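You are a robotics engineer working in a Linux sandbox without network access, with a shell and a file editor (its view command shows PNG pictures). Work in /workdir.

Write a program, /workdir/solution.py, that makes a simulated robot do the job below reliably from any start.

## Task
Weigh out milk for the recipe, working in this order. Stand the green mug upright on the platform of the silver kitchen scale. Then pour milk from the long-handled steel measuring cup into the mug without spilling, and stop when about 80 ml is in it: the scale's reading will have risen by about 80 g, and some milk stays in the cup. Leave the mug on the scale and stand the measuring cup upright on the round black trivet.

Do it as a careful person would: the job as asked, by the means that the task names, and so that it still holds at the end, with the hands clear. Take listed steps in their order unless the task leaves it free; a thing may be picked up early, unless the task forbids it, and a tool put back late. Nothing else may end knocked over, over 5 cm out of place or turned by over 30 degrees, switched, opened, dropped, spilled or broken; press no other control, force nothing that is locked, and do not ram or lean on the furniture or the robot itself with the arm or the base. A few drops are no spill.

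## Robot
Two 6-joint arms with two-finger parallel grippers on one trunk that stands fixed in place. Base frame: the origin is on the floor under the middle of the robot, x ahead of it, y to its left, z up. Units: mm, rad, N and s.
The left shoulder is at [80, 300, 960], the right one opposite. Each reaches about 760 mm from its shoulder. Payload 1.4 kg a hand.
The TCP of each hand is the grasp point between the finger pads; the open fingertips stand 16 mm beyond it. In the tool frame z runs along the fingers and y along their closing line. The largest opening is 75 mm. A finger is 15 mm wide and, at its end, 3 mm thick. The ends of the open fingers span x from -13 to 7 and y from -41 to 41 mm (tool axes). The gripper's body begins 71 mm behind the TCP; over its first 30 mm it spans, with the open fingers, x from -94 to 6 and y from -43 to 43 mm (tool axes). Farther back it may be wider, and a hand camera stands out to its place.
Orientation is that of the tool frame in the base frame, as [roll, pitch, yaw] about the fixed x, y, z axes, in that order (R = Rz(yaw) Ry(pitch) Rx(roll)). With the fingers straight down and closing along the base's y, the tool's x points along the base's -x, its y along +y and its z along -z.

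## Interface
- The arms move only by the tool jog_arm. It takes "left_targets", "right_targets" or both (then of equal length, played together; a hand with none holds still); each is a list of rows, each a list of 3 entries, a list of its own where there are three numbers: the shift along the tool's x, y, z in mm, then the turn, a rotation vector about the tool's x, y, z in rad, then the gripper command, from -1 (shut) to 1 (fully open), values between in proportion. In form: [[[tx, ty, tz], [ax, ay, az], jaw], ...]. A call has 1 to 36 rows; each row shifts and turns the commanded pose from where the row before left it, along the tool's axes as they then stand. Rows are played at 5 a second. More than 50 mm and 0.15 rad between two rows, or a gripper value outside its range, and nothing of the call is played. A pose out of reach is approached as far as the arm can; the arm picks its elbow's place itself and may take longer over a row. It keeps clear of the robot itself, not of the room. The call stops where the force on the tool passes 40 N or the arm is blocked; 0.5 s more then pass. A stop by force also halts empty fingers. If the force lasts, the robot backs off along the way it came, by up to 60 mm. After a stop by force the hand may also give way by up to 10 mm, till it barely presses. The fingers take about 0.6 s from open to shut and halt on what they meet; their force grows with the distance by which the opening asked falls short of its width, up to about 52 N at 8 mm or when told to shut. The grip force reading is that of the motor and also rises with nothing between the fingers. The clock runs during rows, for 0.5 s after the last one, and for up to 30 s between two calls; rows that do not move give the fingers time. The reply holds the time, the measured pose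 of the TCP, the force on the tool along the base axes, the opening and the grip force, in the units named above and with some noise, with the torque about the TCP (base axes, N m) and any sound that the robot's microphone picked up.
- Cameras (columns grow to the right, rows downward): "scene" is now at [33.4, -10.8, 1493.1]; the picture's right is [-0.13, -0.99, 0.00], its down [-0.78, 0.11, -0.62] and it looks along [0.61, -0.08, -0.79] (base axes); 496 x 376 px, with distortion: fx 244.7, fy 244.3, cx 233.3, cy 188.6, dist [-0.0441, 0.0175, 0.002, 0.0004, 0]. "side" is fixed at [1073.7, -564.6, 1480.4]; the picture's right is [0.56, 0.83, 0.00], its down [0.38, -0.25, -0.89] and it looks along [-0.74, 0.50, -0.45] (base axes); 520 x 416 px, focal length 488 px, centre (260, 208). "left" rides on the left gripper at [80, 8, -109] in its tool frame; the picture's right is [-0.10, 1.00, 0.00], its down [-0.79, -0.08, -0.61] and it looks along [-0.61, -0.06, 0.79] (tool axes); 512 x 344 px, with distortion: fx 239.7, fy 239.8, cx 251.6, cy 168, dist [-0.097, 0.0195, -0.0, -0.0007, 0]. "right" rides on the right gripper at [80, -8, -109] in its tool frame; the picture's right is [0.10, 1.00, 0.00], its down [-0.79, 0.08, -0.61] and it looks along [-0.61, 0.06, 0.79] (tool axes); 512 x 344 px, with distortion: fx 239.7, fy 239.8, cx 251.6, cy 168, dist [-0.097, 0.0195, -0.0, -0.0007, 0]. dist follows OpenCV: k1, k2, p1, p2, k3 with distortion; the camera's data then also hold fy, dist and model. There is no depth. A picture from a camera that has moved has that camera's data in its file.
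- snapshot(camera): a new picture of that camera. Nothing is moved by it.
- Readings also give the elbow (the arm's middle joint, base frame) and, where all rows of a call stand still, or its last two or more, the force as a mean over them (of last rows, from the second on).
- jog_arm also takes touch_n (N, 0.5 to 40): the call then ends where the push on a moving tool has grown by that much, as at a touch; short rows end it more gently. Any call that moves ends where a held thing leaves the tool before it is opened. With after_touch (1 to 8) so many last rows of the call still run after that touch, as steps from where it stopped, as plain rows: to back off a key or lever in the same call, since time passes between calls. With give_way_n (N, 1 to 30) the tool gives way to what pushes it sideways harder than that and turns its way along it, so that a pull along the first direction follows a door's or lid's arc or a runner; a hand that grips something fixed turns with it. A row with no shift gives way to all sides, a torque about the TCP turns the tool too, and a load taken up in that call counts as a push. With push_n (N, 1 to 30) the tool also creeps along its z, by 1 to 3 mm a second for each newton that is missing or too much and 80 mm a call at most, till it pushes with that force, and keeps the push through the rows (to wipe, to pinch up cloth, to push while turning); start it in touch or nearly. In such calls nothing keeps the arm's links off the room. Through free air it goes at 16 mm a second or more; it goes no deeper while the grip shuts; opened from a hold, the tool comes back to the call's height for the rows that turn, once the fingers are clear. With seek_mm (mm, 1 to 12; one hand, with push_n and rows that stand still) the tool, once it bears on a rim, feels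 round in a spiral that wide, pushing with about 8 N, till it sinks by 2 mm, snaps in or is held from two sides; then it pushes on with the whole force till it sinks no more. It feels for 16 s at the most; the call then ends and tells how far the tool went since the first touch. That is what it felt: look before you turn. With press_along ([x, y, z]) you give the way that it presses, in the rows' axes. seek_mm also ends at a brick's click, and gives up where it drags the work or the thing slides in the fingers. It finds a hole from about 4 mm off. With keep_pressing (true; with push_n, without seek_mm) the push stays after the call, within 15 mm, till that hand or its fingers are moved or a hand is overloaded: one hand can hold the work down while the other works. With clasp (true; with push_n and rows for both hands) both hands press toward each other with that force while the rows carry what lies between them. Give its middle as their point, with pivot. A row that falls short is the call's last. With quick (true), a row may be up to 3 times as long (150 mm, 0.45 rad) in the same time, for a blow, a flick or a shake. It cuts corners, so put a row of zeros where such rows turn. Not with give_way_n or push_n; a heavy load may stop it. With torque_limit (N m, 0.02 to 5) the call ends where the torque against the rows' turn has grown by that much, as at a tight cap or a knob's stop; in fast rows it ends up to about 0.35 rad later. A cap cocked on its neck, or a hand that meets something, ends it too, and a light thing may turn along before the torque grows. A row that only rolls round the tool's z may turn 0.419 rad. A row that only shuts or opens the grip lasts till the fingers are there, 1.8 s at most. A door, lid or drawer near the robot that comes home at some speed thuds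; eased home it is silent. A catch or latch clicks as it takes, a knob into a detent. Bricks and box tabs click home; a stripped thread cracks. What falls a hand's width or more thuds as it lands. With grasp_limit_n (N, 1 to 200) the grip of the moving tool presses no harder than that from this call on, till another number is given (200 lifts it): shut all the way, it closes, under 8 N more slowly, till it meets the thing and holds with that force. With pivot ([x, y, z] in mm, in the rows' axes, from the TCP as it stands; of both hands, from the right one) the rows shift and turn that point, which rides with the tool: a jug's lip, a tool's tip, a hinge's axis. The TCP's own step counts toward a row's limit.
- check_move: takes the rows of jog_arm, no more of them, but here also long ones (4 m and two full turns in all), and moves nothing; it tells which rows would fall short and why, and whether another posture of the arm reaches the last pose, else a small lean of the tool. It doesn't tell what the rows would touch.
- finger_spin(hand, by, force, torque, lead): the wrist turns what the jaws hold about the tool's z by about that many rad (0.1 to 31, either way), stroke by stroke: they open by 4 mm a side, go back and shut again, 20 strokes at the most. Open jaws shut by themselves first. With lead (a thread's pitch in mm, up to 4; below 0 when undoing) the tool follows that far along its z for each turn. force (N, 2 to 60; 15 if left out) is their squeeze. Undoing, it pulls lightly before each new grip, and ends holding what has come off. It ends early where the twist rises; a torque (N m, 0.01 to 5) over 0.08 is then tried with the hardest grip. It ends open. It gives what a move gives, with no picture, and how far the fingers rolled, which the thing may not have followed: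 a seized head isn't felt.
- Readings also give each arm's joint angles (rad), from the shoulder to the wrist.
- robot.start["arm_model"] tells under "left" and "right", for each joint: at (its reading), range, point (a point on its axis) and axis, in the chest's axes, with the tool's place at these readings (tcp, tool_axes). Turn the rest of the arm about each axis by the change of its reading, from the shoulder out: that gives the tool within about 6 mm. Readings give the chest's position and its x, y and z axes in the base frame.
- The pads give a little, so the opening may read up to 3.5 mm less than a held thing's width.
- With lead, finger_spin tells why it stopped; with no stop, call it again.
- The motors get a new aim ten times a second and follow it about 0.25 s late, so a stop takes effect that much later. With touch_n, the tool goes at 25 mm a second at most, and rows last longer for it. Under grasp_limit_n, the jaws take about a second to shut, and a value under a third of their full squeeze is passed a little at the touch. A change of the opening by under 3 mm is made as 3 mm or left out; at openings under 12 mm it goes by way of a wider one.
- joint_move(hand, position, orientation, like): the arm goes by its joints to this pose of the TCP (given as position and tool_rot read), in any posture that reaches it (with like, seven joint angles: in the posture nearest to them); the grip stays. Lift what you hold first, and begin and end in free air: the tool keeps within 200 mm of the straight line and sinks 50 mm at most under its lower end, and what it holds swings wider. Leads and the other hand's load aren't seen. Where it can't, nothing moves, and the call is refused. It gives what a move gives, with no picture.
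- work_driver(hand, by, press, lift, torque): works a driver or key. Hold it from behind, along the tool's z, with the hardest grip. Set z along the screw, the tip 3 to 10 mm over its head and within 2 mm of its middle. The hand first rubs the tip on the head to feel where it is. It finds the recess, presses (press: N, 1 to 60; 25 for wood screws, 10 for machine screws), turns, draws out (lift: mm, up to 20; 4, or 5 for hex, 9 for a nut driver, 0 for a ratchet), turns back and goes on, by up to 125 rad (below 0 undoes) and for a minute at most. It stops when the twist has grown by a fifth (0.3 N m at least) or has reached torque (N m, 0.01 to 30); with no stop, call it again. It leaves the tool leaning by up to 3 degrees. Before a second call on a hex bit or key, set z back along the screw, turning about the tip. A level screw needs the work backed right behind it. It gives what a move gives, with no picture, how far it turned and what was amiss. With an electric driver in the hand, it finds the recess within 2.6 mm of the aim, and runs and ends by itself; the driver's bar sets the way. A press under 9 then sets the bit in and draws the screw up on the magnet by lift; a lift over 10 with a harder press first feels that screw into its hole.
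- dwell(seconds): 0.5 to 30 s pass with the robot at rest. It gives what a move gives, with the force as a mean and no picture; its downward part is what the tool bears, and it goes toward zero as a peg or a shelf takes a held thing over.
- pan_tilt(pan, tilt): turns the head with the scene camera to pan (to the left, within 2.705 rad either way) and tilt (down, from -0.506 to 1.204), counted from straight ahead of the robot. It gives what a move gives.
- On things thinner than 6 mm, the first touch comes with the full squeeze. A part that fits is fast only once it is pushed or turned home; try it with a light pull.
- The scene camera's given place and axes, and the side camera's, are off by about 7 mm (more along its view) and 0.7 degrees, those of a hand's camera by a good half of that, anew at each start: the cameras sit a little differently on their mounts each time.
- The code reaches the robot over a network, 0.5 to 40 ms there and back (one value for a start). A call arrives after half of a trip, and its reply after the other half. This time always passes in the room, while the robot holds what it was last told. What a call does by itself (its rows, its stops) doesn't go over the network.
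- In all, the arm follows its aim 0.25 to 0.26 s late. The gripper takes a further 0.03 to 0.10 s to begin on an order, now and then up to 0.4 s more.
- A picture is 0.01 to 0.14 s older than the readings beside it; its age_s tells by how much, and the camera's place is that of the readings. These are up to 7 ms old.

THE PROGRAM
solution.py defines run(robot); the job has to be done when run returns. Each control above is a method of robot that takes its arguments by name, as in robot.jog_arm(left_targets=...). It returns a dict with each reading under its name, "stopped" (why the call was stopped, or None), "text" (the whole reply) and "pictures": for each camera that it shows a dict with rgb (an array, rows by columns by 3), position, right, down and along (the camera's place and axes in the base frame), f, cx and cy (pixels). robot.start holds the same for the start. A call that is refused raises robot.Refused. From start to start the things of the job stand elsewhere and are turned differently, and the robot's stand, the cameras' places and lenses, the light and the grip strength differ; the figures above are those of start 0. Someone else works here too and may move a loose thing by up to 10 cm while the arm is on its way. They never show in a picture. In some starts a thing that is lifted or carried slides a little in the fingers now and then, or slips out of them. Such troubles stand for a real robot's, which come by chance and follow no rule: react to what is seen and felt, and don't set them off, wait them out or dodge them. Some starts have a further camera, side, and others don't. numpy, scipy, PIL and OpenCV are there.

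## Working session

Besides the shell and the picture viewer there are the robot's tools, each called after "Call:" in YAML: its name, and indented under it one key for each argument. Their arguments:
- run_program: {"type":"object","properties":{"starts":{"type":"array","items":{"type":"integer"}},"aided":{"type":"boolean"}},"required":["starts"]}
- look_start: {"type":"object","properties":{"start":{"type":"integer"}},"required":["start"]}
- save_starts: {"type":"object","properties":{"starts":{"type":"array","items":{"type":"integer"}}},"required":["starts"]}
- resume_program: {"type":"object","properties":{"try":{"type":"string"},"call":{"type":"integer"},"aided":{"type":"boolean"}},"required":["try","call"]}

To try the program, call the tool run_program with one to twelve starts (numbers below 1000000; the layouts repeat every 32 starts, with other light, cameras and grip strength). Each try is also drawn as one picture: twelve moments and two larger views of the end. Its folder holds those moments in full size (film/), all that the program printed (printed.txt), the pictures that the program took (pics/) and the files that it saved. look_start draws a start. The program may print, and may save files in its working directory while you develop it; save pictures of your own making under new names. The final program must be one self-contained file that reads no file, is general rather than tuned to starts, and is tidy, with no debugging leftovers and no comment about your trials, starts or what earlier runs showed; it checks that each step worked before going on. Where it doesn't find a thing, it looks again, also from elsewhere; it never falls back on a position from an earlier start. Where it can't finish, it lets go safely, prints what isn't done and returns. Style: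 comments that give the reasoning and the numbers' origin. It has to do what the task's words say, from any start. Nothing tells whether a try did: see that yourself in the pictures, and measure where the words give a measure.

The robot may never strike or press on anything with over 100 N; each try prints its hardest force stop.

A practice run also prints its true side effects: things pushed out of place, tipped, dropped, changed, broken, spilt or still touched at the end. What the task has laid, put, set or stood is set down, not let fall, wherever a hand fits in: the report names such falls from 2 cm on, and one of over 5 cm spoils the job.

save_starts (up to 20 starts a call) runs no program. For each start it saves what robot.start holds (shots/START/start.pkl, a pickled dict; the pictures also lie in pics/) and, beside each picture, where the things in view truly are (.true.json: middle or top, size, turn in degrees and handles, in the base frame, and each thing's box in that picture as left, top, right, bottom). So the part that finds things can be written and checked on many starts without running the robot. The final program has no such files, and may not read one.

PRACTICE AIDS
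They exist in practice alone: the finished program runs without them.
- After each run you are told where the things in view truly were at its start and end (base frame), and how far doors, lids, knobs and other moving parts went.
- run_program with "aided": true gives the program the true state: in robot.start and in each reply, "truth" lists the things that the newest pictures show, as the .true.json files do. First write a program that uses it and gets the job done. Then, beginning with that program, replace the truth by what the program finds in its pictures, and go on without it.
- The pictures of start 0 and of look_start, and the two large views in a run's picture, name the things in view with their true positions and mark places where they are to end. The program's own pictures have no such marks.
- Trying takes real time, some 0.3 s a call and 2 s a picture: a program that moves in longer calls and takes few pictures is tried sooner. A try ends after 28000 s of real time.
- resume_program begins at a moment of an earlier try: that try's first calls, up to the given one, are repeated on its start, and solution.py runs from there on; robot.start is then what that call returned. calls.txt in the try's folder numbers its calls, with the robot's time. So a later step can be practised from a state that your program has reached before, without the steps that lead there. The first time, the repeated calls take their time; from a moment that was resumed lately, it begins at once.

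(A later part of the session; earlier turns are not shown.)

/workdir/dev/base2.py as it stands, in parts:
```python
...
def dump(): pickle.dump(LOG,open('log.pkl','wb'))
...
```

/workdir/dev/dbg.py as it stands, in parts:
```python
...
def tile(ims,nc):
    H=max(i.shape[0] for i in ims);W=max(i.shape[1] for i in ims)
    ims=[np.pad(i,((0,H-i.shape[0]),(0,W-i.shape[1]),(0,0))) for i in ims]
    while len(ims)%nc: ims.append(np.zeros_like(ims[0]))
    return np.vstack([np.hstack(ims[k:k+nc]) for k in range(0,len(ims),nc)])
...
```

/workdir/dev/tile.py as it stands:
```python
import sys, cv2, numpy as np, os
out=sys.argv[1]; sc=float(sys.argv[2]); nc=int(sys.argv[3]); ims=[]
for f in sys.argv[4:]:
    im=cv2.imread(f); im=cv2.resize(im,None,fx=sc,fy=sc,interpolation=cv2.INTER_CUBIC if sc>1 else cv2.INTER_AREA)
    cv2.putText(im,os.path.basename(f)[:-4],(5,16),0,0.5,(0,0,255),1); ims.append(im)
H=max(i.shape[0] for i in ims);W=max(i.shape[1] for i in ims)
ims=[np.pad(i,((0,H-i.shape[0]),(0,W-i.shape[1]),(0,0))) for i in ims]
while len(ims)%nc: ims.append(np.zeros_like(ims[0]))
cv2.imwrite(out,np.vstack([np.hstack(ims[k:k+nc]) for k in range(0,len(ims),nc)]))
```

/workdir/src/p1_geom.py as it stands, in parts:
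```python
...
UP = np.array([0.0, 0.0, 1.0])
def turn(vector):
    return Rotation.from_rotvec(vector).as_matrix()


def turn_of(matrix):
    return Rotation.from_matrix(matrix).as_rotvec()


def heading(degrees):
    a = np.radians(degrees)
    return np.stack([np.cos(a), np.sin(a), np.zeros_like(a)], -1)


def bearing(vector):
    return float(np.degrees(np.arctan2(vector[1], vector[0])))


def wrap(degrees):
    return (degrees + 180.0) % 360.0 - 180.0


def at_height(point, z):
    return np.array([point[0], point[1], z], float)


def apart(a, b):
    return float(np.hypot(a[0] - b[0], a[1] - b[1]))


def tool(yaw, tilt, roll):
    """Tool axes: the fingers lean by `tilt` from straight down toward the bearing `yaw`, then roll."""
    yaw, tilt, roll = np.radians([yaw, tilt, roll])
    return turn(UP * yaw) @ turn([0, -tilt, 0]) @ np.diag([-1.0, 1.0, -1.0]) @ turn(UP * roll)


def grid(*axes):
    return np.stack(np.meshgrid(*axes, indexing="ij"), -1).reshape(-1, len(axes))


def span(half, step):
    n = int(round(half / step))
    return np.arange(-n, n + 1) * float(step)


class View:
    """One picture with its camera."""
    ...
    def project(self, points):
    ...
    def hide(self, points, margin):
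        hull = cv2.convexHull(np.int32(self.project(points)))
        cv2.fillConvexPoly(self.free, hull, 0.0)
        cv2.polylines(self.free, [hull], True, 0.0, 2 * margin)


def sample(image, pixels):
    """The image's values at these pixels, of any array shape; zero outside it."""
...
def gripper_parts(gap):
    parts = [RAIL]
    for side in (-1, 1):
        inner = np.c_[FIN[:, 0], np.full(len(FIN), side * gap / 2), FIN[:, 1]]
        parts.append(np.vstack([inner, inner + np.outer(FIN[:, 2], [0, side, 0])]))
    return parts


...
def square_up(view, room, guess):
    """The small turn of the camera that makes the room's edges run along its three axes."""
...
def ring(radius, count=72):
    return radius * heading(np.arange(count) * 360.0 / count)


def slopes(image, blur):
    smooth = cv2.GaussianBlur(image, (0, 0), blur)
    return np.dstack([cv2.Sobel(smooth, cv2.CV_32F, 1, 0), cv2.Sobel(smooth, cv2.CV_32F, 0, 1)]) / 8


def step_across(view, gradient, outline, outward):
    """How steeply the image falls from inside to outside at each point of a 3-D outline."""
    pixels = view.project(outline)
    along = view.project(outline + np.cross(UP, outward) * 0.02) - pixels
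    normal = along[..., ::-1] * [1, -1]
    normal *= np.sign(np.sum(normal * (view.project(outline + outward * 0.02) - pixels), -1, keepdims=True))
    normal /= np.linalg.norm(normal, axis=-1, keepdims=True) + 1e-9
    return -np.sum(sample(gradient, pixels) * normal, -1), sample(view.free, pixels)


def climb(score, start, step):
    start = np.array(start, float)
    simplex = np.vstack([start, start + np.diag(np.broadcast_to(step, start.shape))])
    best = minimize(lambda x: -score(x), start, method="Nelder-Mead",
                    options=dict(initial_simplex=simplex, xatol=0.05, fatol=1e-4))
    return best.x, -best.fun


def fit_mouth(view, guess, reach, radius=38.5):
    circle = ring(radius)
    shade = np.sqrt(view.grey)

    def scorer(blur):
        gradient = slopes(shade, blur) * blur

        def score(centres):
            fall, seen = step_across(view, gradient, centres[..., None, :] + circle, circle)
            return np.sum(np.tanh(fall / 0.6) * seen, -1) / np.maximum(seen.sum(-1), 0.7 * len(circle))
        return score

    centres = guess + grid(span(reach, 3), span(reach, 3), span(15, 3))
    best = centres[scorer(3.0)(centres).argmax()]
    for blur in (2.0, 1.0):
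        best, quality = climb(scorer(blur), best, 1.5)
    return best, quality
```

View /workdir/dev/a.png

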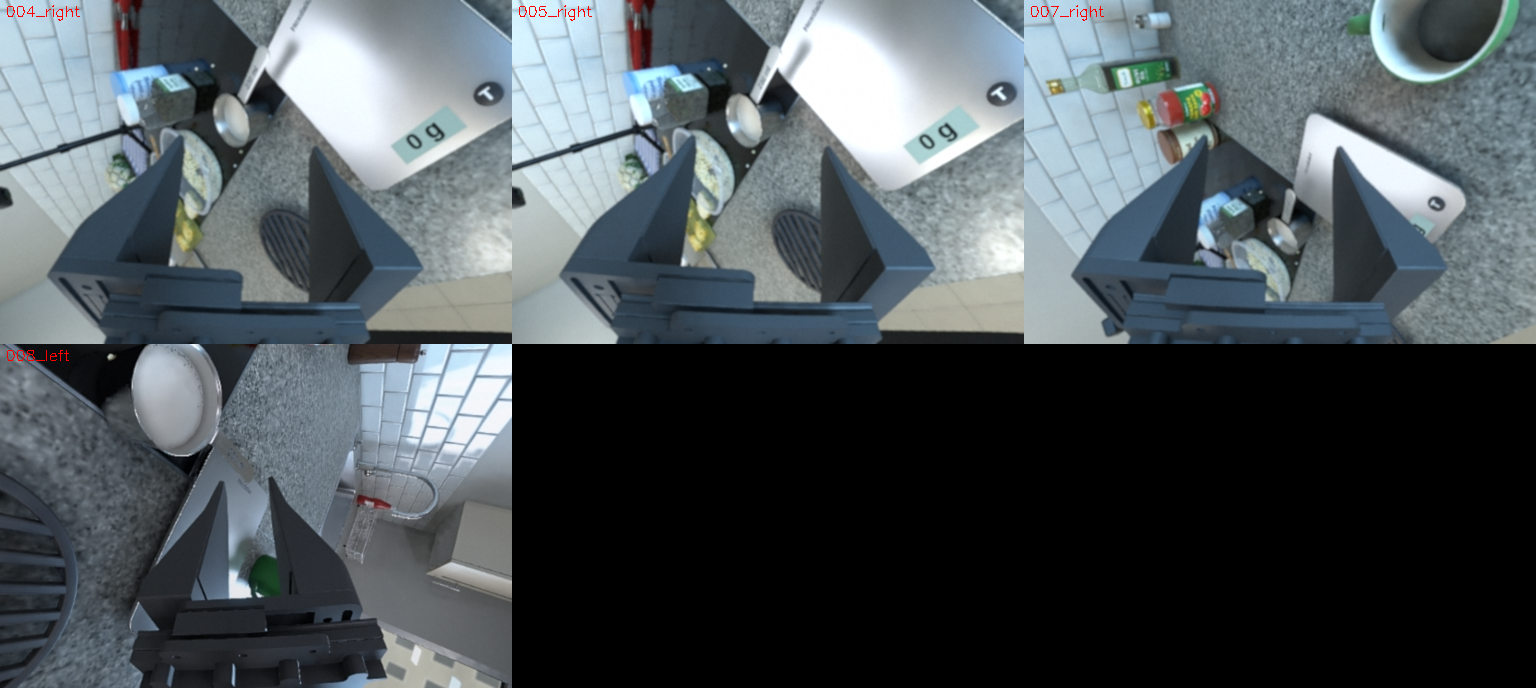

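```bash
cd /workdir && cat > src/p2_arm.py <<'E'


class Trouble(Exception):
    """A step that could not be done."""


class Arm:
    """One arm, steered in its true pose: its readings plus the errors that its camera has shown."""

    REAL = [0, 1, 3, 4, 5, 6]
    FRICTION = np.radians([0.15, 0.45, 0.45, 0.4, 0.2, 0.3])
    SAG = np.radians([0.0, 0.2, 0.0, -0.1, 0.0, 0.0])
    DOUBT = np.r_[np.radians([1.0, 1.0, 1.5, 2.0, 2.0, 2.0]), 6.0, 6.0, 6.0] ** 2
    LEVER = 200.0

    def __init__(self, robot, name):
        self.robot, self.name = robot, name
        model, chest = robot.start["arm_model"][name], np.array(robot.start["chest position"], float)
        self.at, self.limits, axes, points = (np.array(model[key], float)[self.REAL]
                                              for key in ("at", "range", "axis", "point"))
        self.axes, self.points = axes / np.linalg.norm(axes, axis=1, keepdims=True), points + chest
        self.cross = np.cross(np.eye(3), self.axes[:, None])
        self.tip = chest + model["tcp"], Rotation.from_matrix(np.transpose(model["tool_axes"])).as_matrix()
        self.error = np.zeros(9)
        self.jaw = 1.0
        self.read(robot.start)
        self.give_in()

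    def read(self, reply):
        self.joints = np.array(reply[self.name + "_joint angles"], float)[self.REAL]
        self.gap = reply[self.name + "_finger_gap"]
        self.force = np.array(reply[self.name + "_ft_force"], float)

    def give_in(self):
        self.goal, self.lead = self.joints.copy(), np.zeros(6)
        self.told = self.chain(self.joints)[:2]

    def chain(self, joints):
        """Place, axes and Jacobian of the tool for these joint angles."""
        rotation, shift, axes, points = np.eye(3), np.zeros(3), [], []
        for angle, axis, point, cross in zip(joints - self.at, self.axes, self.points, self.cross):
            axes.append(rotation @ axis)
            points.append(rotation @ point + shift)
            rotation = rotation @ (np.eye(3) + np.sin(angle) * cross + (1 - np.cos(angle)) * cross @ cross)
            shift = points[-1] - rotation @ point
        place = rotation @ self.tip[0] + shift
        return place, rotation @ self.tip[1], np.c_[np.cross(axes, place - points), self.LEVER * np.array(axes)].T

    def pose(self, joints=None):
        place, axes, _ = self.chain((self.joints if joints is None else joints) + self.error[:6])
        return place + self.error[6:], axes

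    def natural(self, point):
        """The bearing of a point from the shoulder."""
        return bearing(point - self.points[0])

    def solve(self, place, axes, seed=None, margin=0.03):
        """Joint readings that bring the tool to this true pose, or None."""
        if seed is None:
            seed = [np.radians(self.natural(place)) * self.axes[0, 2], 0.3, 1.6, 0.3, 1.57, 0.0]
        joints = np.array(seed, float)
        low, high = self.limits[:, 0] + margin, self.limits[:, 1] - margin
        # Short of a straight elbow the arm keeps its stiffness along its length.
        low[2] = 0.55
        for _ in range(40):
            now, now_axes, jacobian = self.chain(joints + self.error[:6])
            miss = np.r_[place - now - self.error[6:], self.LEVER * turn_of(axes @ now_axes.T)]
            if np.linalg.norm(miss) < 0.1:
                return joints
            step = np.linalg.solve(jacobian.T @ jacobian + 25 * np.eye(6), jacobian.T @ miss)
            joints = np.clip(joints + step * min(1.0, 0.5 / np.abs(step).max()), low, high)
        return None

    def send(self, commands, jaws=None, **options):
        rows = []
        for k, joints in enumerate(commands):
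            place, axes = self.told
            self.told = self.chain(np.clip(joints, self.limits[:, 0] + 0.005, self.limits[:, 1] - 0.005))[:2]
            self.jaw = self.jaw if jaws is None else float(jaws[k])
            rows.append([(axes.T @ (self.told[0] - place)).tolist(), turn_of(axes.T @ self.told[1]).tolist(), self.jaw])
        for first in range(0, len(rows), 36):
            reply = self.robot.jog_arm(**{self.name + "_targets": rows[first:first + 36]}, **options)
            self.read(reply)
            if reply["stopped"] or "out of reach" in reply["text"]:
                self.give_in()
                raise Stopped("the %s arm was stopped: %s" % (self.name, reply["stopped"] or "out of reach"))

    def follow(self, path, **options):
        commands, mark = [], self.joints.copy()
        for joints in path:
            moving = np.abs(joints - mark) > 0.004
            self.lead = np.where(moving, self.SAG + self.FRICTION * np.sign(joints - mark), self.lead)
            mark = np.where(moving, joints, mark)
            commands.append(joints + self.lead)
        self.goal = path[-1]
        self.send(commands, **options)

    def trace(self, poses, **options):
        path = [self.goal]
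        for place, axes in poses:
            path.append(self.solve(place, axes, path[-1], margin=0.0))
            if path[-1] is None:
                raise Trouble("the %s arm cannot reach %s" % (self.name, np.round(place)))
        self.follow(path[1:], **options)

    def line(self, place, axes=None, pace=20.0, pivot=np.zeros(3), least=1, **options):
        """Straight to a pose, easing in and out; `pace` is the longest step in mm a row."""
        start, start_axes = self.pose(self.goal)
        axes = start_axes if axes is None else axes
        twist = turn_of(axes @ start_axes.T)
        a, b = start + start_axes @ pivot, place + axes @ pivot
        poses = []
        for part in eased(max(np.linalg.norm(place - start), 300 * np.linalg.norm(twist)) / pace, least):
            now = turn(twist * part) @ start_axes
            poses.append((a + (b - a) * part - now @ pivot, now))
        self.trace(poses, **options)

    def shift(self, vector, **options):
        self.line(self.pose(self.goal)[0] + vector, **options)

    def swing(self, place, axes):
        """To a pose through free air, each joint at an even pace."""
        end = self.solve(place, axes)
        if end is None:
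            raise Trouble("the %s arm cannot reach %s" % (self.name, np.round(place)))
        change = end - self.goal
        speeds = [self.chain(self.goal + change * part)[2] @ change for part in np.linspace(0, 1, 7)]
        rows = max(max(np.linalg.norm(v[:3]) / 32, np.linalg.norm(v[3:]) / self.LEVER / 0.11) for v in speeds)
        self.follow([self.goal + change * part for part in eased(rows)])

    def settle(self, within=2.0, tries=5):
        for _ in range(tries):
            miss = self.goal - self.joints
            off = self.chain(self.joints)[2] @ miss
            if np.linalg.norm(off[:3]) < within and np.linalg.norm(off[3:]) < 1.5 * within:
                break
            way = np.where(np.abs(miss) > 0.0015, np.sign(miss), 0.0)
            further = way * np.maximum(way * self.lead + 0.6 * np.abs(miss), way * self.SAG + 0.5 * self.FRICTION)
            self.lead = np.clip(np.where(way == 0, self.lead, further), -0.03, 0.03)
            self.send([self.goal + self.lead])

    def grip(self, gap, rows=1, **options):
        self.send([self.goal + self.lead] * rows, np.linspace(self.jaw, gap / 37.5 - 1, rows + 1)[1:], **options)

    def learn(self, twist=np.zeros(3), shift=None):
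        """Take in that the tool truly lies turned and shifted by so much from where it was thought to be."""
        jacobian = np.c_[self.chain(self.joints + self.error[:6])[2], np.eye(6, 3)]
        miss = np.r_[np.zeros(3) if shift is None else shift, self.LEVER * twist]
        if shift is None:
            jacobian, miss = jacobian[3:], miss[3:]
        gain = self.DOUBT[:, None] * jacobian.T
        self.error += gain @ np.linalg.solve(jacobian @ gain + 0.05 * np.eye(len(miss)), miss)

    def mount(self, picture):
        view = View(picture)
        (read, read_axes, _), (place, axes) = self.chain(self.joints), self.pose()
        view.swing(axes @ read_axes.T, read)
        view.place += place - read
        for part in gripper_parts(self.gap):
            view.hide(place + part @ axes.T, 8)
        return view

    def look(self, square=True, avoid=()):
        picture = self.robot.snapshot(camera=self.name)["pictures"][self.name]
        if square:
            view = self.mount(picture)
            for points in avoid:
                view.hide(points, 10)
            fit = square_up(view, np.eye(3), np.zeros(3))
            dbg("square", self.name, None if fit is None else (np.degrees(fit[0]), np.degrees(fit[1]).round(2), fit[2]))
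            if fit is not None and fit[1] < 0.01:
                self.learn(twist=fit[0])
        return self.mount(picture)


class Stopped(Trouble):
    """A move that ended early."""


def eased(steps, least=1):
    """Fractions of a move along a half cosine, whose fastest step is 1/steps of the way."""
    count = max(least, int(np.ceil(np.pi / 2 * steps)))
    return (1 - np.cos(np.pi * np.arange(1, count + 1) / count)) / 2
E
cat > dev/rec.py <<'E'


import pickle as _pickle
np.set_printoptions(precision=1, suppress=True, linewidth=200)
_LOG = []
def dbg(*a):
    _LOG.append(('dbg', a)); open('dbg.txt', 'a').write(' '.join(str(x) for x in a) + '\n')
def keep(tag, view, **extra):
    _LOG.append(('view', tag, dict(view.__dict__, grey=None, free=view.free > 0.5), extra))
class _Rec:
    def __init__(s, robot): s._r = robot; s.start = robot.start; s.Refused = robot.Refused; s.n = 0
    def __getattr__(s, name):
        f = getattr(s._r, name)
        def g(**k):
            r = f(**k); s.n += 1; _LOG.append(('call', name, k, {a: b for a, b in r.items() if a != 'pictures'})); s.last = r
            if 'sound' in r['text'] or 'hear' in r['text']: dbg('SOUND', s.n, [l for l in r['text'].split('\n') if 'sound' in l or 'hear' in l])
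            return r
        return g
_run = run
def run(robot):
    try: _run(_Rec(robot))
    finally: _pickle.dump(_LOG, open('log.pkl', 'wb'))
E
cat > dev/t7.py <<'E'
exec(open('src/p1_geom.py').read()); exec(open('src/p2_arm.py').read()); exec(open('dev/dbg.py').read())
import time
class R: start=pickle.load(open('shots/0/start.pkl','rb'))
A=Arm(R,'right'); L=Arm(R,'left')
t=time.time()
for S in ((588,-50),(638,-50),(638,-100),(588,50),(588,150)):
  for z in (1003,1040):
    M=np.array([S[0]+5,S[1]-15,z]); n=A.natural(M); out=[]
    for dh in (0,15,30):
        out.append(next((tl for tl in range(20,90,3) if A.solve(M,tool(n+dh,tl,0)) is not None),None))
    print(S,z,round(n),out)
print(time.time()-t)
for M in ((405,-253),(500,-300),(605,-245),(560,-110)):
  for z in (985,1030,1060):
    M=np.array([M[0],M[1],z]); n=A.natural(M)
    print(M,next((tl for tl in range(0,90,3) if A.solve(M,tool(n,tl,0)) is not None),None))
E
python3 dev/t7.py
```

```text
(588, -50) 1003 24 [41, 44, 47]
(588, -50) 1040 24 [47, 47, 50]
(638, -50) 1003 22 [50, 53, 56]
(638, -50) 1040 22 [56, 56, 62]
(638, -100) 1003 18 [47, 50, 53]
(638, -100) 1040 18 [53, 53, 56]
(588, 50) 1003 32 [50, 53, 56]
(588, 50) 1040 32 [56, 56, 62]
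(588, 150) 1003 39 [65, 65, 71]
(588, 150) 1040 39 [68, 71, 77]
2.8198862075805664
[ 405 -253  985] 0
[ 405 -253 1030] 9
[ 405 -253 1060] 15
[ 500 -300  985] 12
[ 500 -300 1030] 18
[ 500 -300 1060] 21
[ 605 -245  985] 33
[ 605 -245 1030] 39
[ 605 -245 1060] 42
[ 560 -110  985] 30
[ 560 -110 1030] 36
[ 560 -110 1060] 39
```

```bash
cd /workdir && python3 - <<'E'
s=open('src/p1_geom.py').read()
s=s[:s.index('def step_across')]
s+='''def climb(score, start, step):
    start = np.array(start, float)
    simplex = np.vstack([start, start + np.diag(np.broadcast_to(step, start.shape))])
    best = minimize(lambda x: -score(x), start, method="Nelder-Mead",
                    options=dict(initial_simplex=simplex, xatol=0.1, fatol=1e-3))
    return best.x, -best.fun


class Outline:
    """Edges of a thing, as points about its reference point with the edge's direction and its outward side."""

    def __init__(self, image, points, outward, along=None, either=False):
        self.image, self.points, self.either = np.float32(image), points, either
        self.outward = np.broadcast_to(outward, points.shape)
        self.along = np.cross(UP, self.outward) if along is None else np.broadcast_to(along, points.shape)

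    def scorer(self, view, near, blur):
        """A function that counts, for each place of the thing, the points with an edge and the points in sight."""
        gradient = slopes(self.image, blur) * blur
        pixels = view.project(near + self.points)
        normal = (view.project(near + self.points + unit(self.along)) - pixels)[:, ::-1] * [1, -1]
        side = np.sum(normal * (view.project(near + self.points + unit(self.outward)) - pixels), 1, keepdims=True)
        normal = unit(normal) * np.sign(side)

        def count(points):
            at = view.project(points)
            fall, seen = -np.sum(sample(gradient, at) * normal, -1), sample(view.free, at)
            return np.sum(np.tanh(np.abs(fall) if self.either else fall) * seen, -1), seen.sum(-1)
        return count


def fit_outlines(view, outlines, guess, reach, rise, step=3.0, blurs=(3.0, 2.0, 1.0), spin=False):
    """Slide the outlines, within `reach` sideways and `rise` in height, to where the picture has these edges."""
    total = sum(len(outline.points) for outline in outlines)

    def scorer(near, blur):
        counts = [outline.scorer(view, near, blur) for outline in outlines]

        def score(places, yaw=0.0):
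            found, seen = np.sum([count(places[..., None, :] + outline.points @ turn(UP * yaw).T)
                                  for count, outline in zip(counts, outlines)], 0)
            return found / np.maximum(seen, 0.6 * total)
        return score

    places = guess + grid(span(reach, step), span(reach, step), span(rise, step))
    coarse = scorer(guess, blurs[0])
    best = places[np.concatenate([coarse(part) for part in np.array_split(places, len(places) // 2000 + 1)]).argmax()]
    free = np.array([True, True, rise > 0, spin])
    state = np.r_[best, 0.0]
    for blur in blurs[1:]:
        score = scorer(state[:3], blur)

        def trial(values):
            state[free] = values
            return score(state[:3], state[3] / 100)
        state[free], quality = climb(trial, state[free], 1.5)
    return state[:3], np.degrees(state[3] / 100), quality
'''
s=s.replace('''def heading(degrees):''','''def unit(vectors):
    return vectors / (np.linalg.norm(vectors, axis=-1, keepdims=True) + 1e-12)


def heading(degrees):''')
open('src/p1_geom.py','w').write(s)
E
cat > src/p3_find.py <<'E'


COUNTER = 900.0
MUG_RADIUS, MUG_HEIGHT = 39.0, 95.0
CUP_RADIUS, CUP_HEIGHT = 38.5, 51.0
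SCALE_HALF, SCALE_TOP = np.array([110.0, 85.0]), 918.0


def shade(view):
    return np.sqrt(view.grey) / 0.6


def greenness(view):
    colours = view.rgb / np.median(view.rgb[::4, ::4] / (view.grey[::4, ::4, None] + 1.0), (0, 1))
    red, green, blue = np.moveaxis(np.float32(colours), -1, 0)
    return (green - (red + blue) / 2) * 110 / np.median(view.grey)


def fit_mug(view, guess, reach, rise):
    """The middle of the mug's base, by the edges of its green wall and of its white mouth."""
    for _ in range(2):
        green = greenness(view) / 5
        toward = bearing(view.place - guess)
        edge = np.degrees(np.arccos(min(0.95, MUG_RADIUS / apart(view.place, guess))))
        near, far = heading(toward + np.linspace(-0.8, 0.8, 20) * edge), heading(toward + np.linspace(100, 260, 20))
        sides = np.repeat(heading(toward + np.array([-edge, edge])), 16, 0)
        levels = np.tile(np.linspace(10, MUG_HEIGHT - 6, 16), 2)[:, None] * UP
        outlines = [Outline(green, MUG_RADIUS * sides + levels, sides, UP),
                    Outline(green, (MUG_RADIUS - 1) * near + MUG_HEIGHT * UP, UP, np.cross(UP, near)),
                    Outline(green, (MUG_RADIUS - 2) * near, -UP, np.cross(UP, near)),
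                    Outline(shade(view), (MUG_RADIUS - 1) * far + MUG_HEIGHT * UP, far)]
        guess, _, quality = fit_outlines(view, outlines, guess, reach, rise, step=max(2.0, reach / 10))
        reach, rise = min(reach, 4), min(rise, 4)
    return guess, quality


def fit_cup(view, guess, reach, rise):
    circle = ring(CUP_RADIUS)
    place, _, quality = fit_outlines(view, [Outline(shade(view), circle + CUP_HEIGHT * UP, circle)], guess, reach, rise)
    return place, quality


def rounded_box(half, radius, step=7.0):
    points, outward = [], []
    for side in range(4):
        normal, along = heading(90.0 * side), heading(90.0 * side + 90)
        out, wide = half[side % 2], half[1 - side % 2] - radius
        for normals, places in ((np.tile(normal, (len(span(wide, step)), 1)), span(wide, step)),
                                (heading(90.0 * side + np.array([22.0, 45.0, 68.0])), np.full(3, wide))):
            points.append((out - radius) * normal + places[:, None] * along + radius * normals)
            outward.append(normals)
    return np.vstack(points), np.vstack(outward)
E
cat > src/exp1.py <<'E'


def truth_world(robot):
    T = {t['name'] + ('_top' if 'top' in t else ''): t for t in robot.start['truth']}
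    S = np.array(T['kitchen scale pan_top']['top'], float)
    m = T['mug']; mug = at_height(np.array(m['centre']) - 19 * heading(m['yaw']), 900)
    return S, mug, m['yaw'], at_height(S + [71, 166.5, 0], 900), at_height(T['trivet']['centre'], 918)


def park(arm):
    side = 1 if arm.name == 'left' else -1
    arm.swing(np.array([280, 420 * side, 1150.0]), tool(15 * side, 40, 0))


def wall_grip(base, yaw, tilt, side):
    t = np.radians(tilt)
    depth = np.interp(tilt, [30, 70], [18, 9])
    rear = (depth + 7 * np.sin(t)) * np.tan(t) + 7 * np.cos(t)
    half = (rear + 17) / 2
    out = (np.sqrt(35 ** 2 - half ** 2) + MUG_RADIUS) / 2
    return base + (MUG_HEIGHT - depth) * UP + (half - 17) * heading(yaw) + side * out * heading(yaw + 90), tool(yaw, tilt, 0)


def run(robot):
    L, R = Arm(robot, 'left'), Arm(robot, 'right')
    S, mug, myaw, cup, trivet = truth_world(robot)
    for arm in (L, R):
        p = arm.pose()[0]
        if p[2] < 1000:
            arm.shift([-30, 0, 0]); arm.shift([0, 0, 1030 - p[2]])
        park(arm)
    arm = R
    spot = S + [5, -15, 0]
    hg, hp = arm.natural(mug), arm.natural(spot)
    side = -1 if wrap(myaw - hg) > 0 else 1
    tilt = next(t for t in range(35, 75, 3) if arm.solve(*wall_grip(spot + 35 * UP, hp, t, side)) is not None)
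    arm.grip(56)
    t1 = next(t for t in range(25, 75, 3) if arm.solve(mug - 110 * heading(hg) + 170 * UP, tool(hg, t, 0)) is not None)
    arm.swing(mug - 110 * heading(hg) + 170 * UP, tool(hg, t1, 0))
    for k in range(2):
        v = arm.look()
        m, q = fit_mug(v, mug, 35 if k == 0 else 12, 35 if k == 0 else 12)
        keep('mug', v, m=m); dbg('mug', m - mug, round(q, 2))
        arm.learn(shift=(900 - m[2]) * UP); mug = at_height(m, 900)
        p, A = wall_grip(mug, hg, tilt, side)
        if k == 0:
            arm.line(p - 65 * A[:, 2] + 12 * UP, A)
    dbg('err', np.degrees(arm.error[:6]), arm.error[6:])
    arm.line(p + 35 * UP - 5 * heading(hg), A, pace=12); arm.settle(); dbg('miss', arm.pose()[0] - arm.pose(arm.goal)[0])
    keep('over', arm.look(False))
    arm.line(p, A, pace=6); dbg('miss0', arm.pose()[0] - p); arm.settle(); dbg('miss', arm.pose()[0] - p, arm.force)
    keep('at', arm.look(False))
    arm.grip(0, rows=5); dbg('gap', arm.gap, arm.pose()[0] - p, arm.force)
    keep('shut', arm.look(False))
    arm.shift(50 * UP, pace=10); dbg('gap', arm.gap, arm.pose()[0] - p, arm.force)
    keep('lift', arm.look(False))
    p, A = wall_grip(spot, hp, tilt, side)
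    arm.line(p + 32 * UP, A, pace=15); dbg('gap', arm.gap, arm.pose()[0] - p, arm.force)
    keep('above', arm.look())
    arm.line(p + 12 * UP, A, pace=6); arm.settle(); dbg('low', arm.pose()[0] - p, arm.force)
    for k in range(7):
        arm.shift(-4 * UP, pace=4); dbg('down', (arm.pose(arm.goal)[0] - p)[2].round(1), arm.pose()[0] - p, arm.force)
    keep('down', arm.look(False))
    arm.line(arm.pose()[0])
    arm.grip(50, rows=4)
    arm.line(p + 30 * UP - 5 * heading(hp), pace=8)
    arm.shift(-60 * A[:, 2] + 10 * UP)
    keep('after', arm.look(False))
    park(arm)
    print(tilt, side, open('dbg.txt').read())
E
cat > build.sh <<'E'
#!/bin/sh
# usage: build.sh main.py [nodev]
cat src/p1_geom.py src/p2_arm.py src/p3_find.py "$1" > solution.py
[ -z "$2" ] && cat dev/rec.py >> solution.py
python3 -m py_compile solution.py
E
chmod +x build.sh && ./build.sh src/exp1.py
```

```text
(no output)
```

Call:
run_program:
  starts: [0]
  aided: true

```text
start 0: the program ran to its end; ended at 53 s after 38 calls; force stops 0; side effects: none; picture: runs/007_start0/film.png
truly, at the start (base frame, mm): mug middle [422.0, -239.0, 947.0], turned -71.0 degrees; kitchen scale pan top [588.0, -50.0, 918.0], turned -90.0 degrees; measuring cup middle [659.0, 73.0, 926.0], turned -90.0 degrees; trivet top [430.0, 196.0, 918.0], turned 146.0 degrees; trivet middle [430.0, 196.0, 909.0], turned 146.0 degrees; crumb tub middle [722.0, 375.0, 926.0], turned -73.0 degrees; kitchen scale tare button middle [484.0, -105.0, 919.0], slid to -0.0 (shut 0.0, open 2.0)
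truly, at the end (base frame, mm): mug middle [605.0, -86.0, 965.0], turned -50.0 degrees; kitchen scale pan top [588.0, -50.0, 918.0], turned -90.0 degrees; measuring cup middle [659.0, 73.0, 926.0], turned -90.0 degrees; trivet top [430.0, 196.0, 918.0], turned 146.0 degrees; trivet middle [430.0, 196.0, 909.0], turned 146.0 degrees; kitchen scale tare button middle [484.0, -105.0, 919.0], slid to -0.0 (shut 0.0, open 2.0)
truly, parts that move: kitchen scale tare button slides from 0 (shut) to 2 (open) mm: -0 at the start, -0 to -0 on the way, -0 at the end; top right drawer unit drawer slides from 0 (shut) to 475 (open) mm: 0 at the start, 0 to 0 on the way, 0 at the end; second right drawer unit drawer slides from 0 (shut) to 475 (open) mm: 0 at the start, 0 to 0 on the way, 0 at the end
47 1 square right (array([ 3.8,  2.3, -2. ]), np.float64(0.14), 207)
mug [-1.1 11.3  0.3] 0.89
square right (array([-0.3, -0.6,  0. ]), np.float64(0.22), 218)
mug [-2.1 -0.2  4.2] 0.8
err [-0.4  0.2  0.7  0.1 -2.8  2.9] [-0.3 -0.2 -2.5]
miss [ 1.   0.7 -1. ]
miss0 [-0.2  1.  -1.5]
miss [-0.2  1.  -1.5] [0.2 0.5 1.8]
gap 9.0 [ 0.4  1.  -4.1] [-1.5 -0.4 -0.1]
gap 7.9 [-7.9 -2.8 33.2] [-0.5 -0.7 -5.7]
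gap 7.9 [-6.8 -1.7 10.7] [-6.4 -4.1 -5.6]
square right (array([-0.4, -0. ,  0.2]), np.float64(0.21), 170)
low [-4.   0.8  1.9] [7.4 2.7 0.2]
down 8.0 [-5.5  1.  -0.6] [3.2 0.7 1.6]
down 4.0 [-4.8 -0.  -0. ] [6.3 3.6 4.4]
down 0.0 [-5.1 -0.2 -1.1] [5.7 3.2 4. ]
down -4.0 [-5.4 -0.7 -1.6] [9.3 5.9 7.4]
down -8.0 [-5.5 -1.4 -0.6] [3.1 2.9 6.3]
down -12.0 [-6.1 -1.1 -1.6] [-1.1 -0.5  6.7]
down -16.0 [-6.2 -1.8 -1.4] [-4.9 -0.3  5.6]
```

View /workdir/runs/007_start0/film.png

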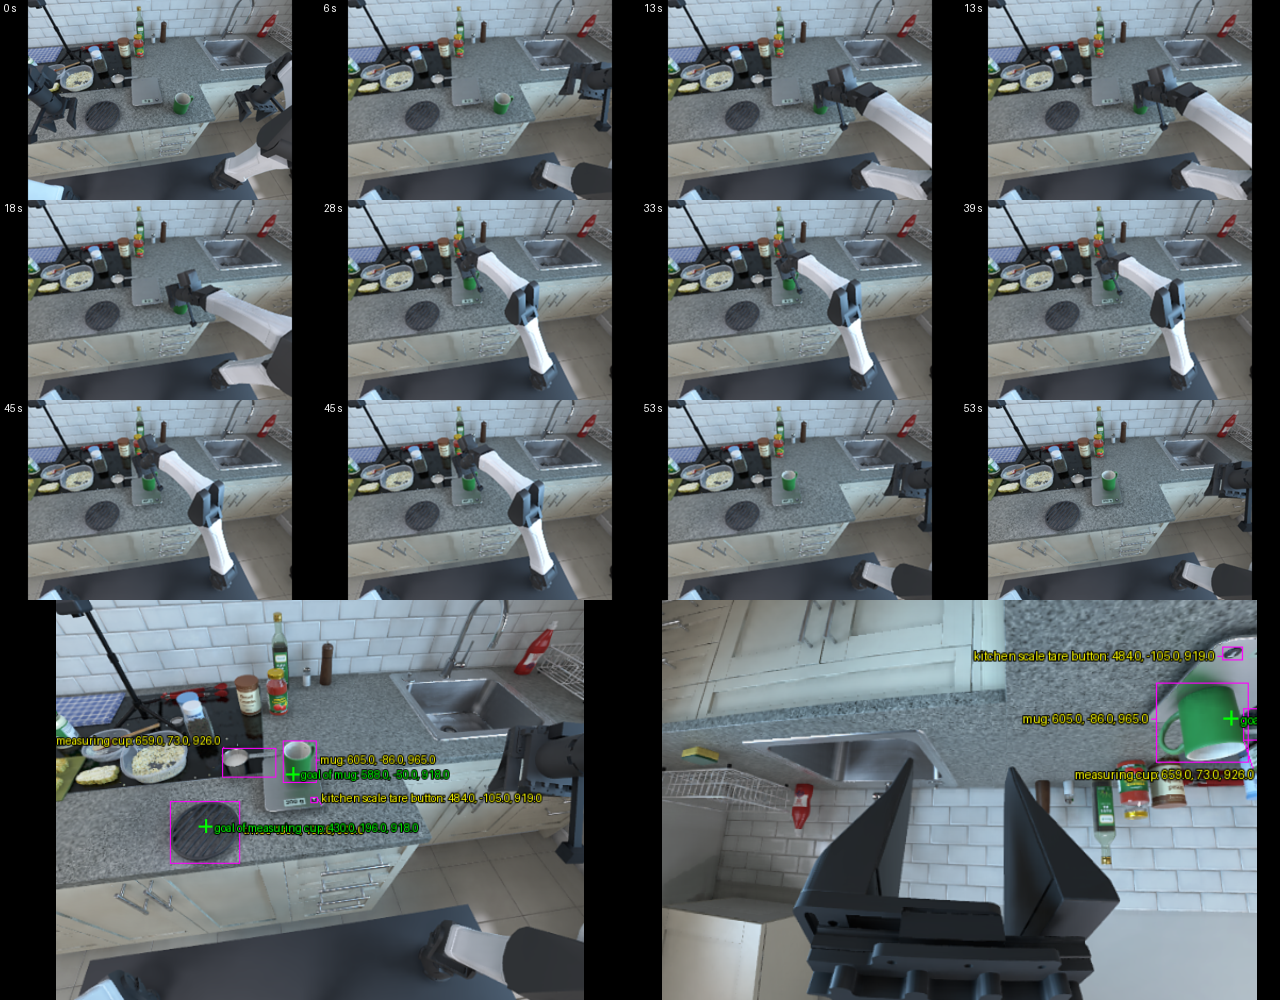

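```bash
cd /workdir && python3 dev/tile.py dev/a.png 0.9 3 $(ls runs/007_start0/pics/*_right.png | tail -9)
```

```text
(no output)
```

View /workdir/dev/a.png

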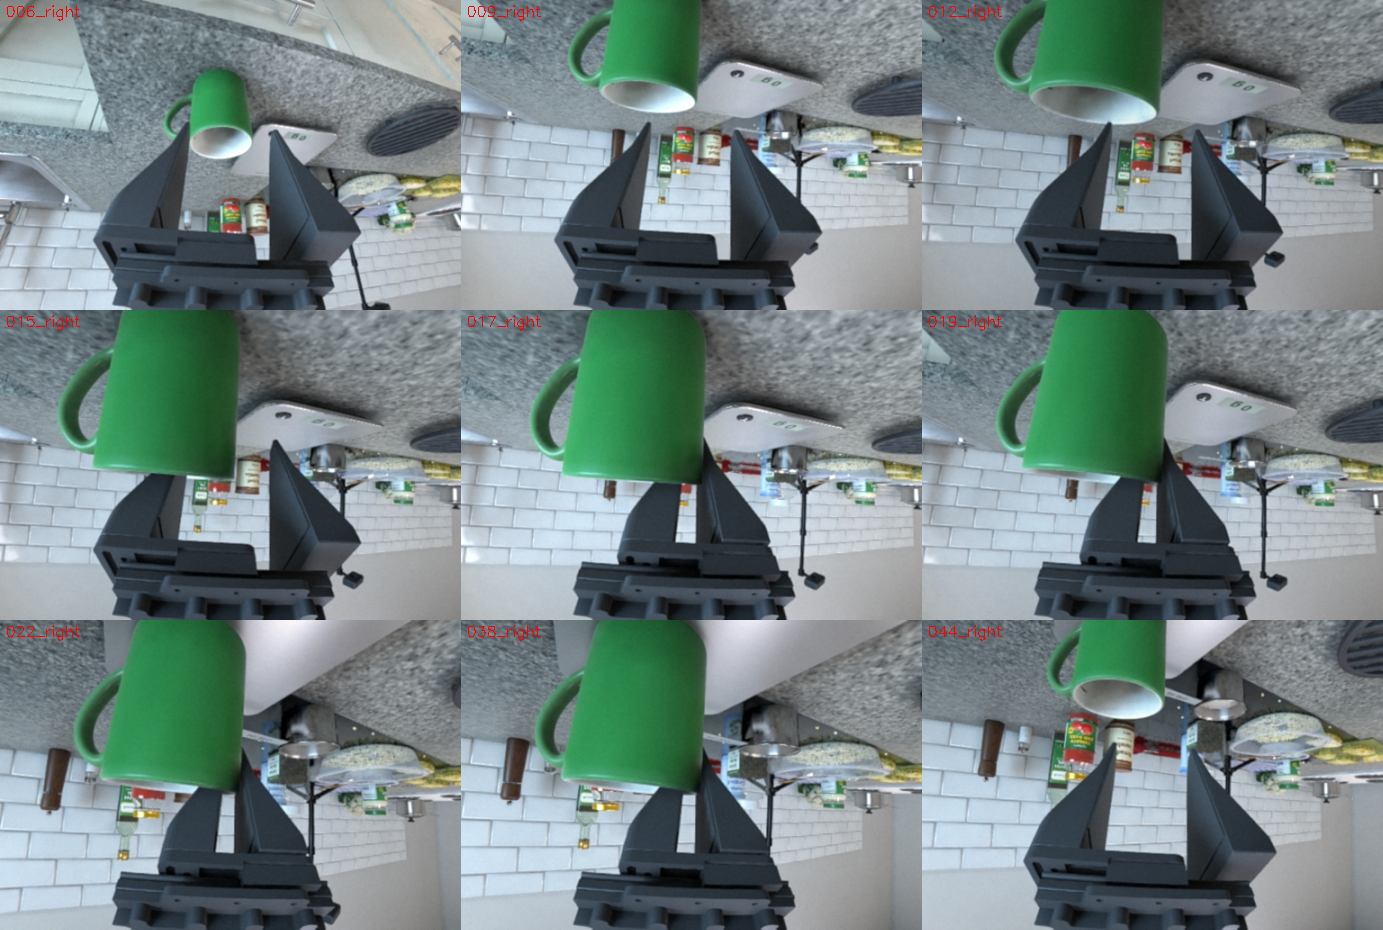

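```bash
cd /workdir && cat > dev/t8.py <<'E'
for f in ('src/p1_geom.py','src/p2_arm.py','src/p3_find.py','dev/dbg.py'): exec(open(f).read())
class R: start=pickle.load(open('shots/0/start.pkl','rb'))
A=Arm(R,'right'); L=Arm(R,'left')
ST=((588,-50),(638,-50),(638,-100),(588,-100),(588,50),(588,150))
cupT=np.array([60.6,0,-42.4])
def pour_pose(M,psi,mix,th,h):
    A0=tool(psi,90,90); d=heading(psi+90-mix); lip=cupT+38.5*A0.T@d
    A1=turn(np.cross(UP,d)*np.radians(th))@A0
    return M+d*8+UP*(95+h)-A1@lip,A1
for S in ST:
    M=np.array([S[0]+5,S[1]-15,918.]); n=L.natural(M)
    for mix,dpsi in ((0,-25),(0,-35),(0,-45),(25,-25),(25,-35)):
        out=[]
        for th,h in ((0,85),(18,62),(45,55),(60,50)):
            q=L.solve(*pour_pose(M,n+dpsi,mix,th,h)); out.append(None if q is None else np.degrees(q[2:]).round().astype(int).tolist())
        if S in ((638,-100),(588,150),(588,-50)): print(S,round(n),mix,dpsi,out)
E
python3 dev/t8.py
python3 - <<'E'
import pickle,numpy as np
np.set_printoptions(precision=2,suppress=True,linewidth=200)
L=pickle.load(open('/workdir/runs/007_start0/log.pkl','rb'))
n=0
for e in L:
    if e[0]=='call':
        n+=1
        if n in (16,18,20,31) : print(e[3]['text'].replace('\n',' | ')[:900]);print()
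E
```

```text
(588, -50) -34 0 -25 [[88, -32, 73, -90], [84, -28, 73, -72], [71, -16, 69, -45], [62, -10, 66, -30]]
(588, -50) -34 0 -35 [[92, -34, 60, -90], [88, -29, 59, -72], [73, -16, 56, -45], [61, -9, 53, -30]]
(588, -50) -34 0 -45 [[94, -35, 46, -90], [90, -30, 45, -72], [72, -16, 42, -45], [58, -8, 40, -30]]
(588, -50) -34 25 -25 [[92, -34, 73, -90], [83, -16, 71, -76], [47, 21, 63, -57], None]
(588, -50) -34 25 -35 [[96, -35, 59, -90], [86, -16, 57, -78], [46, 25, 51, -63], None]
(638, -100) -35 0 -25 [[59, -20, 72, -90], [53, -15, 72, -72], None, None]
(638, -100) -35 0 -35 [[65, -23, 59, -90], [60, -18, 59, -72], None, None]
(638, -100) -35 0 -45 [[68, -24, 46, -90], [62, -19, 45, -72], None, None]
(638, -100) -35 25 -25 [[65, -23, 72, -90], [52, -3, 70, -76], None, None]
(638, -100) -35 25 -35 [[70, -25, 58, -90], [57, -4, 57, -79], None, None]
(588, 150) -17 0 -25 [[114, -41, 75, -90], [111, -36, 74, -72], [100, -24, 70, -45], [94, -20, 66, -30]]
(588, 150) -17 0 -35 [[118, -42, 61, -90], [114, -37, 60, -72], [101, -25, 56, -45], [93, -20, 52, -30]]
(588, 150) -17 0 -45 [[119, -42, 46, -90], [115, -37, 45, -72], [101, -25, 42, -45], [91, -19, 39, -30]]
(588, 150) -17 25 -25 [[117, -42, 74, -90], [109, -23, 72, -76], [84, 9, 63, -57], [64, 26, 56, -48]]
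(588, 150) -17 25 -35 [[120, -42, 60, -90], [112, -23, 58, -78], [83, 12, 51, -63], [60, 33, 45, -55]]
taken

taken

clock: 30.4 | left_position: [280.1, 421.1, 1152.2] | left_tool_rot: [3.136, 0.707, -2.883] | left_ft_force: [1.2, 0.2, -0.6] | left_wrist_torque: [-0.01, 0.05, 0.06] | left_finger_gap: 74.9 | left_grip_force: 0.0 | left_joint angles: [-0.599, -0.332, 0.0, 1.482, 1.312, 1.358, -0.262] | left_elbow: [5.0, 263.0, 1210.1] | right_position: [584.3, -37.4, 1008.6] | right_tool_rot: [-3.053, 0.799, -2.658] | right_ft_force: [-3.0, -2.3, -4.0] | right_wrist_torque: [0.03, 0.02, 0.0] | right_finger_gap: 7.9 | right_grip_force: 52.3 | right_joint angles: [0.49, 0.742, 0.0, 0.86, 0.74, 1.665, 0.005] | right_elbow: [235.0, -207.0, 1155.0] | right joints allow a turn about the tool's z of: [2.094, -2.094] | chest position: [-0.0, -0.0, 960.0] | chest axes: [[1.0, 0.0, 0.0], [0.0, 1.0, 0.0], [0.0, 0.0, 1.0]] | head pan, tilt: [-0.134, 0.906]

clock: 39.9 | left_position: [280.2, 421.2, 1152.5] | left_tool_rot: [3.134, 0.708, -2.883] | left_ft_force: [1.1, -0.7, -0.3] | left_wrist_torque: [-0.04, 0.06, 0.02] | left_finger_gap: 74.9 | left_grip_force: 0.0 | left_joint angles: [-0.599, -0.332, 0.0, 1.48, 1.312, 1.358, -0.262] | left_elbow: [5.0, 263.0, 1210.1] | right_position: [582.3, -38.4, 1007.2] | right_tool_rot: [-3.042, 0.838, -2.649] | right_ft_force: [-4.9, -0.3, 5.6] | right_wrist_torque: [-0.37, 0.59, -0.16] | right_finger_gap: 7.9 | right_grip_force: 51.6 | right_joint angles: [0.492, 0.677, 0.0, 0.995, 0.632, 1.67, 0.0] | right_elbow: [223.0, -212.1, 1165.7] | right joints allow a turn about the tool's z of: [2.094, -2.094] | chest position: [-0.2, -0.0, 960.0] | chest axes: [[1.0, 0.0, 0.0002], [0.0, 1.0, 0.0], [-0.0002, 0.0, 1.0]] | head pan, tilt: [-0.134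, 0.906]
```

```bash
cd /workdir && sed -i 's/low\[2\] = 0.55/low[2] = 0.4/' src/p2_arm.py && python3 - <<'E'
s=open('dev/t8.py').read()
s=s.replace("((0,-25),(0,-35),(0,-45),(25,-25),(25,-35))","((-20,-35),(-20,-45),(-20,-55),(-30,-45),(-30,-55))").replace("(60,50)","(65,42)").replace("(45,55)","(45,52)").replace("((638,-100),(588,150),(588,-50))","((638,-100),(588,150))")
open('dev/t8.py','w').write(s)
E
python3 dev/t8.py
```

```text
(638, -100) -35 -20 -35 [[60, -21, 60, -90], [60, -28, 60, -70], [53, -31, 63, -40], [46, -32, 67, -18]]
(638, -100) -35 -20 -45 [[64, -22, 46, -90], [63, -31, 47, -67], [53, -34, 51, -35], [42, -33, 55, -13]]
(638, -100) -35 -20 -55 [[63, -22, 33, -90], [63, -33, 34, -64], [49, -38, 39, -29], [29, -32, 43, -6]]
(638, -100) -35 -30 -45 [[61, -21, 47, -90], [62, -36, 48, -66], [57, -47, 55, -34], [52, -50, 63, -13]]
(638, -100) -35 -30 -55 [[61, -21, 34, -90], [62, -40, 35, -62], [54, -51, 44, -26], [45, -52, 52, -5]]
(588, 150) -17 -20 -35 [[115, -41, 61, -90], [115, -48, 62, -70], [111, -53, 64, -40], [109, -56, 66, -18]]
(588, 150) -17 -20 -45 [[117, -42, 47, -90], [117, -51, 48, -67], [112, -57, 50, -35], [107, -59, 54, -12]]
(588, 150) -17 -20 -55 [[117, -42, 33, -90], [117, -54, 33, -64], [110, -63, 37, -28], [104, -65, 41, -5]]
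(588, 150) -17 -30 -45 [[116, -41, 47, -90], [117, -57, 49, -66], [114, -70, 55, -34], [112, -75, 62, -13]]
(588, 150) -17 -30 -55 [[116, -41, 33, -90], [117, -62, 35, -61], [113, -76, 43, -25], [109, -80, 50, -3]]
```

```bash
cd /workdir && cat > dev/t9.py <<'E'
exec(open('dev/t8.py').read().split('for S in ST')[0])
def balls(arm,q,gap):
    p,Ax,_=arm.chain(q); B=[]
    for z in (16,0,-20): B.append((0,0,z,10+gap/2))
    for x,z in ((-20,-20),(-40,-35),(-65,-48),(-85,-55),(0,-50)): B.append((x,0,z,24+gap/2))
    for x in (-90,-60,-30,0):
        for y in (-35,0,35): B.append((x,y,-75,16))
    for z in (-100,-125,-166): B.append((-44,0,z,34))
    for x,z in ((80,-109),(92,-125),(50,-125),(10,-125)): B.append((x,0,z,20))
    B=np.array(B,float); P=np.c_[p+B[:,:3]@Ax.T,B[:,3]]
    rot=np.eye(3); sh=np.zeros(3); pts=[]
    for a,pt,c in zip(q-arm.at,arm.points,arm.cross):
        pts.append(rot@pt+sh); rot=rot@(np.eye(3)+np.sin(a)*c+(1-np.cos(a))*c@c); sh=pts[-1]-rot@pt
    w=p+Ax@[-44,0,-166]
    ex=[np.r_[w+(pts[3]-w)*t,38] for t in (.5,1)]+[np.r_[pts[3]+(pts[2]-pts[3])*t,35] for t in (.2,.4,.6,.8,1)]
    return np.vstack([P,ex])
CAMA=np.array([[.1,1,0],[-.79,.08,-.61],[-.61,.06,.79]]).T; CAMA=Rotation.from_matrix(CAMA).as_matrix(); CAMP=np.array([80,-8,-109.])
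LB={}
for S in ST:
    M=np.array([S[0]+5,S[1]-15,918.]); n=L.natural(M)
    LB[S]=np.vstack([balls(L,L.solve(*pour_pose(M,n-35,-20,th,h)),2) for th,h in ((0,85),(0,65),(18,60),(30,55),(45,52),(65,42))])
pic=dict(R.start['pictures']['right']); res=[]
base=View(dict(pic,position=CAMP,right=CAMA[:,0],down=CAMA[:,1],along=CAMA[:,2]))
for part in gripper_parts(2): base.hide(part,8)
base.free[:25]=0; base.free[:,:25]=0; base.free[:,-25:]=0
def vis(p,Ax,X):
    loc=(X-p)@Ax; return sample(base.free,base.project(loc))*((loc-CAMP)@CAMA[:,2]>0)
LCD=np.array([-105,0,918.])+grid([-12,12],[-30,0,30],[0]); MR=np.array([5,-15,1013.])+ring(39,12); MB=np.array([5,-15,930.])+ring(39,12); CUP=np.array([-15,-15,1080.])+ring(39,8)
for az in (20,35,50,65,80):
 for el in (35,45):
  for r in (170,200):
   cam=np.array([-105,0,918.])+r*(-np.cos(np.radians(el))*heading(az)+np.sin(np.radians(el))*UP)
   for yaw in range(-20,111,10):
    for tilt in range(10,81,10):
     for roll in range(-105,106,15):
      Ax=tool(yaw,tilt,roll); p=cam-Ax@CAMP
      if p[2]<955 or vis(p,Ax,LCD).min()<1: continue
      res.append((az,el,r,yaw,tilt,roll,p,vis(p,Ax,MR).mean(),vis(p,Ax,MB).mean(),vis(p,Ax,CUP).mean()))
print(len(res)); res=[x for x in res if x[7]>0.6 and x[8]>0.6]; print(len(res)); out=[]
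for x in res:
    Ax=tool(*x[3:6]); cl=[]
    for S in ((588,150),(638,-100),(588,-100)):
        o=np.r_[S,0]; q=A.solve(x[6]+o,Ax,margin=0.15)
        if q is None: break
        B=balls(A,q,2); c1=(np.linalg.norm(B[:,None,:3]-LB[S][None,:,:3],axis=2)-B[:,None,3]-LB[S][None,:,3]).min()
        c2=(B[:,2]-B[:,3]-918).min(); c3=np.maximum(np.hypot(B[:,0]-S[0]-5,B[:,1]-S[1]+15)-77,B[:,2]-1013)-B[:,3]
        cl.append((c1,c2,c3.min()))
        if min(cl[-1])<20: break
    else: out.append((np.min(cl,0),x))
out.sort(key=lambda o:-min(o[0][0]-15,o[0][1],o[0][2]))
for c,x in out[:25]: print(c.round(),x[:6],x[6].round(),np.round(x[7:],2))
E
time python3 dev/t9.py
```

```text
4317
762
real	0m9.428s
user	0m9.373s
sys	0m0.102s
```

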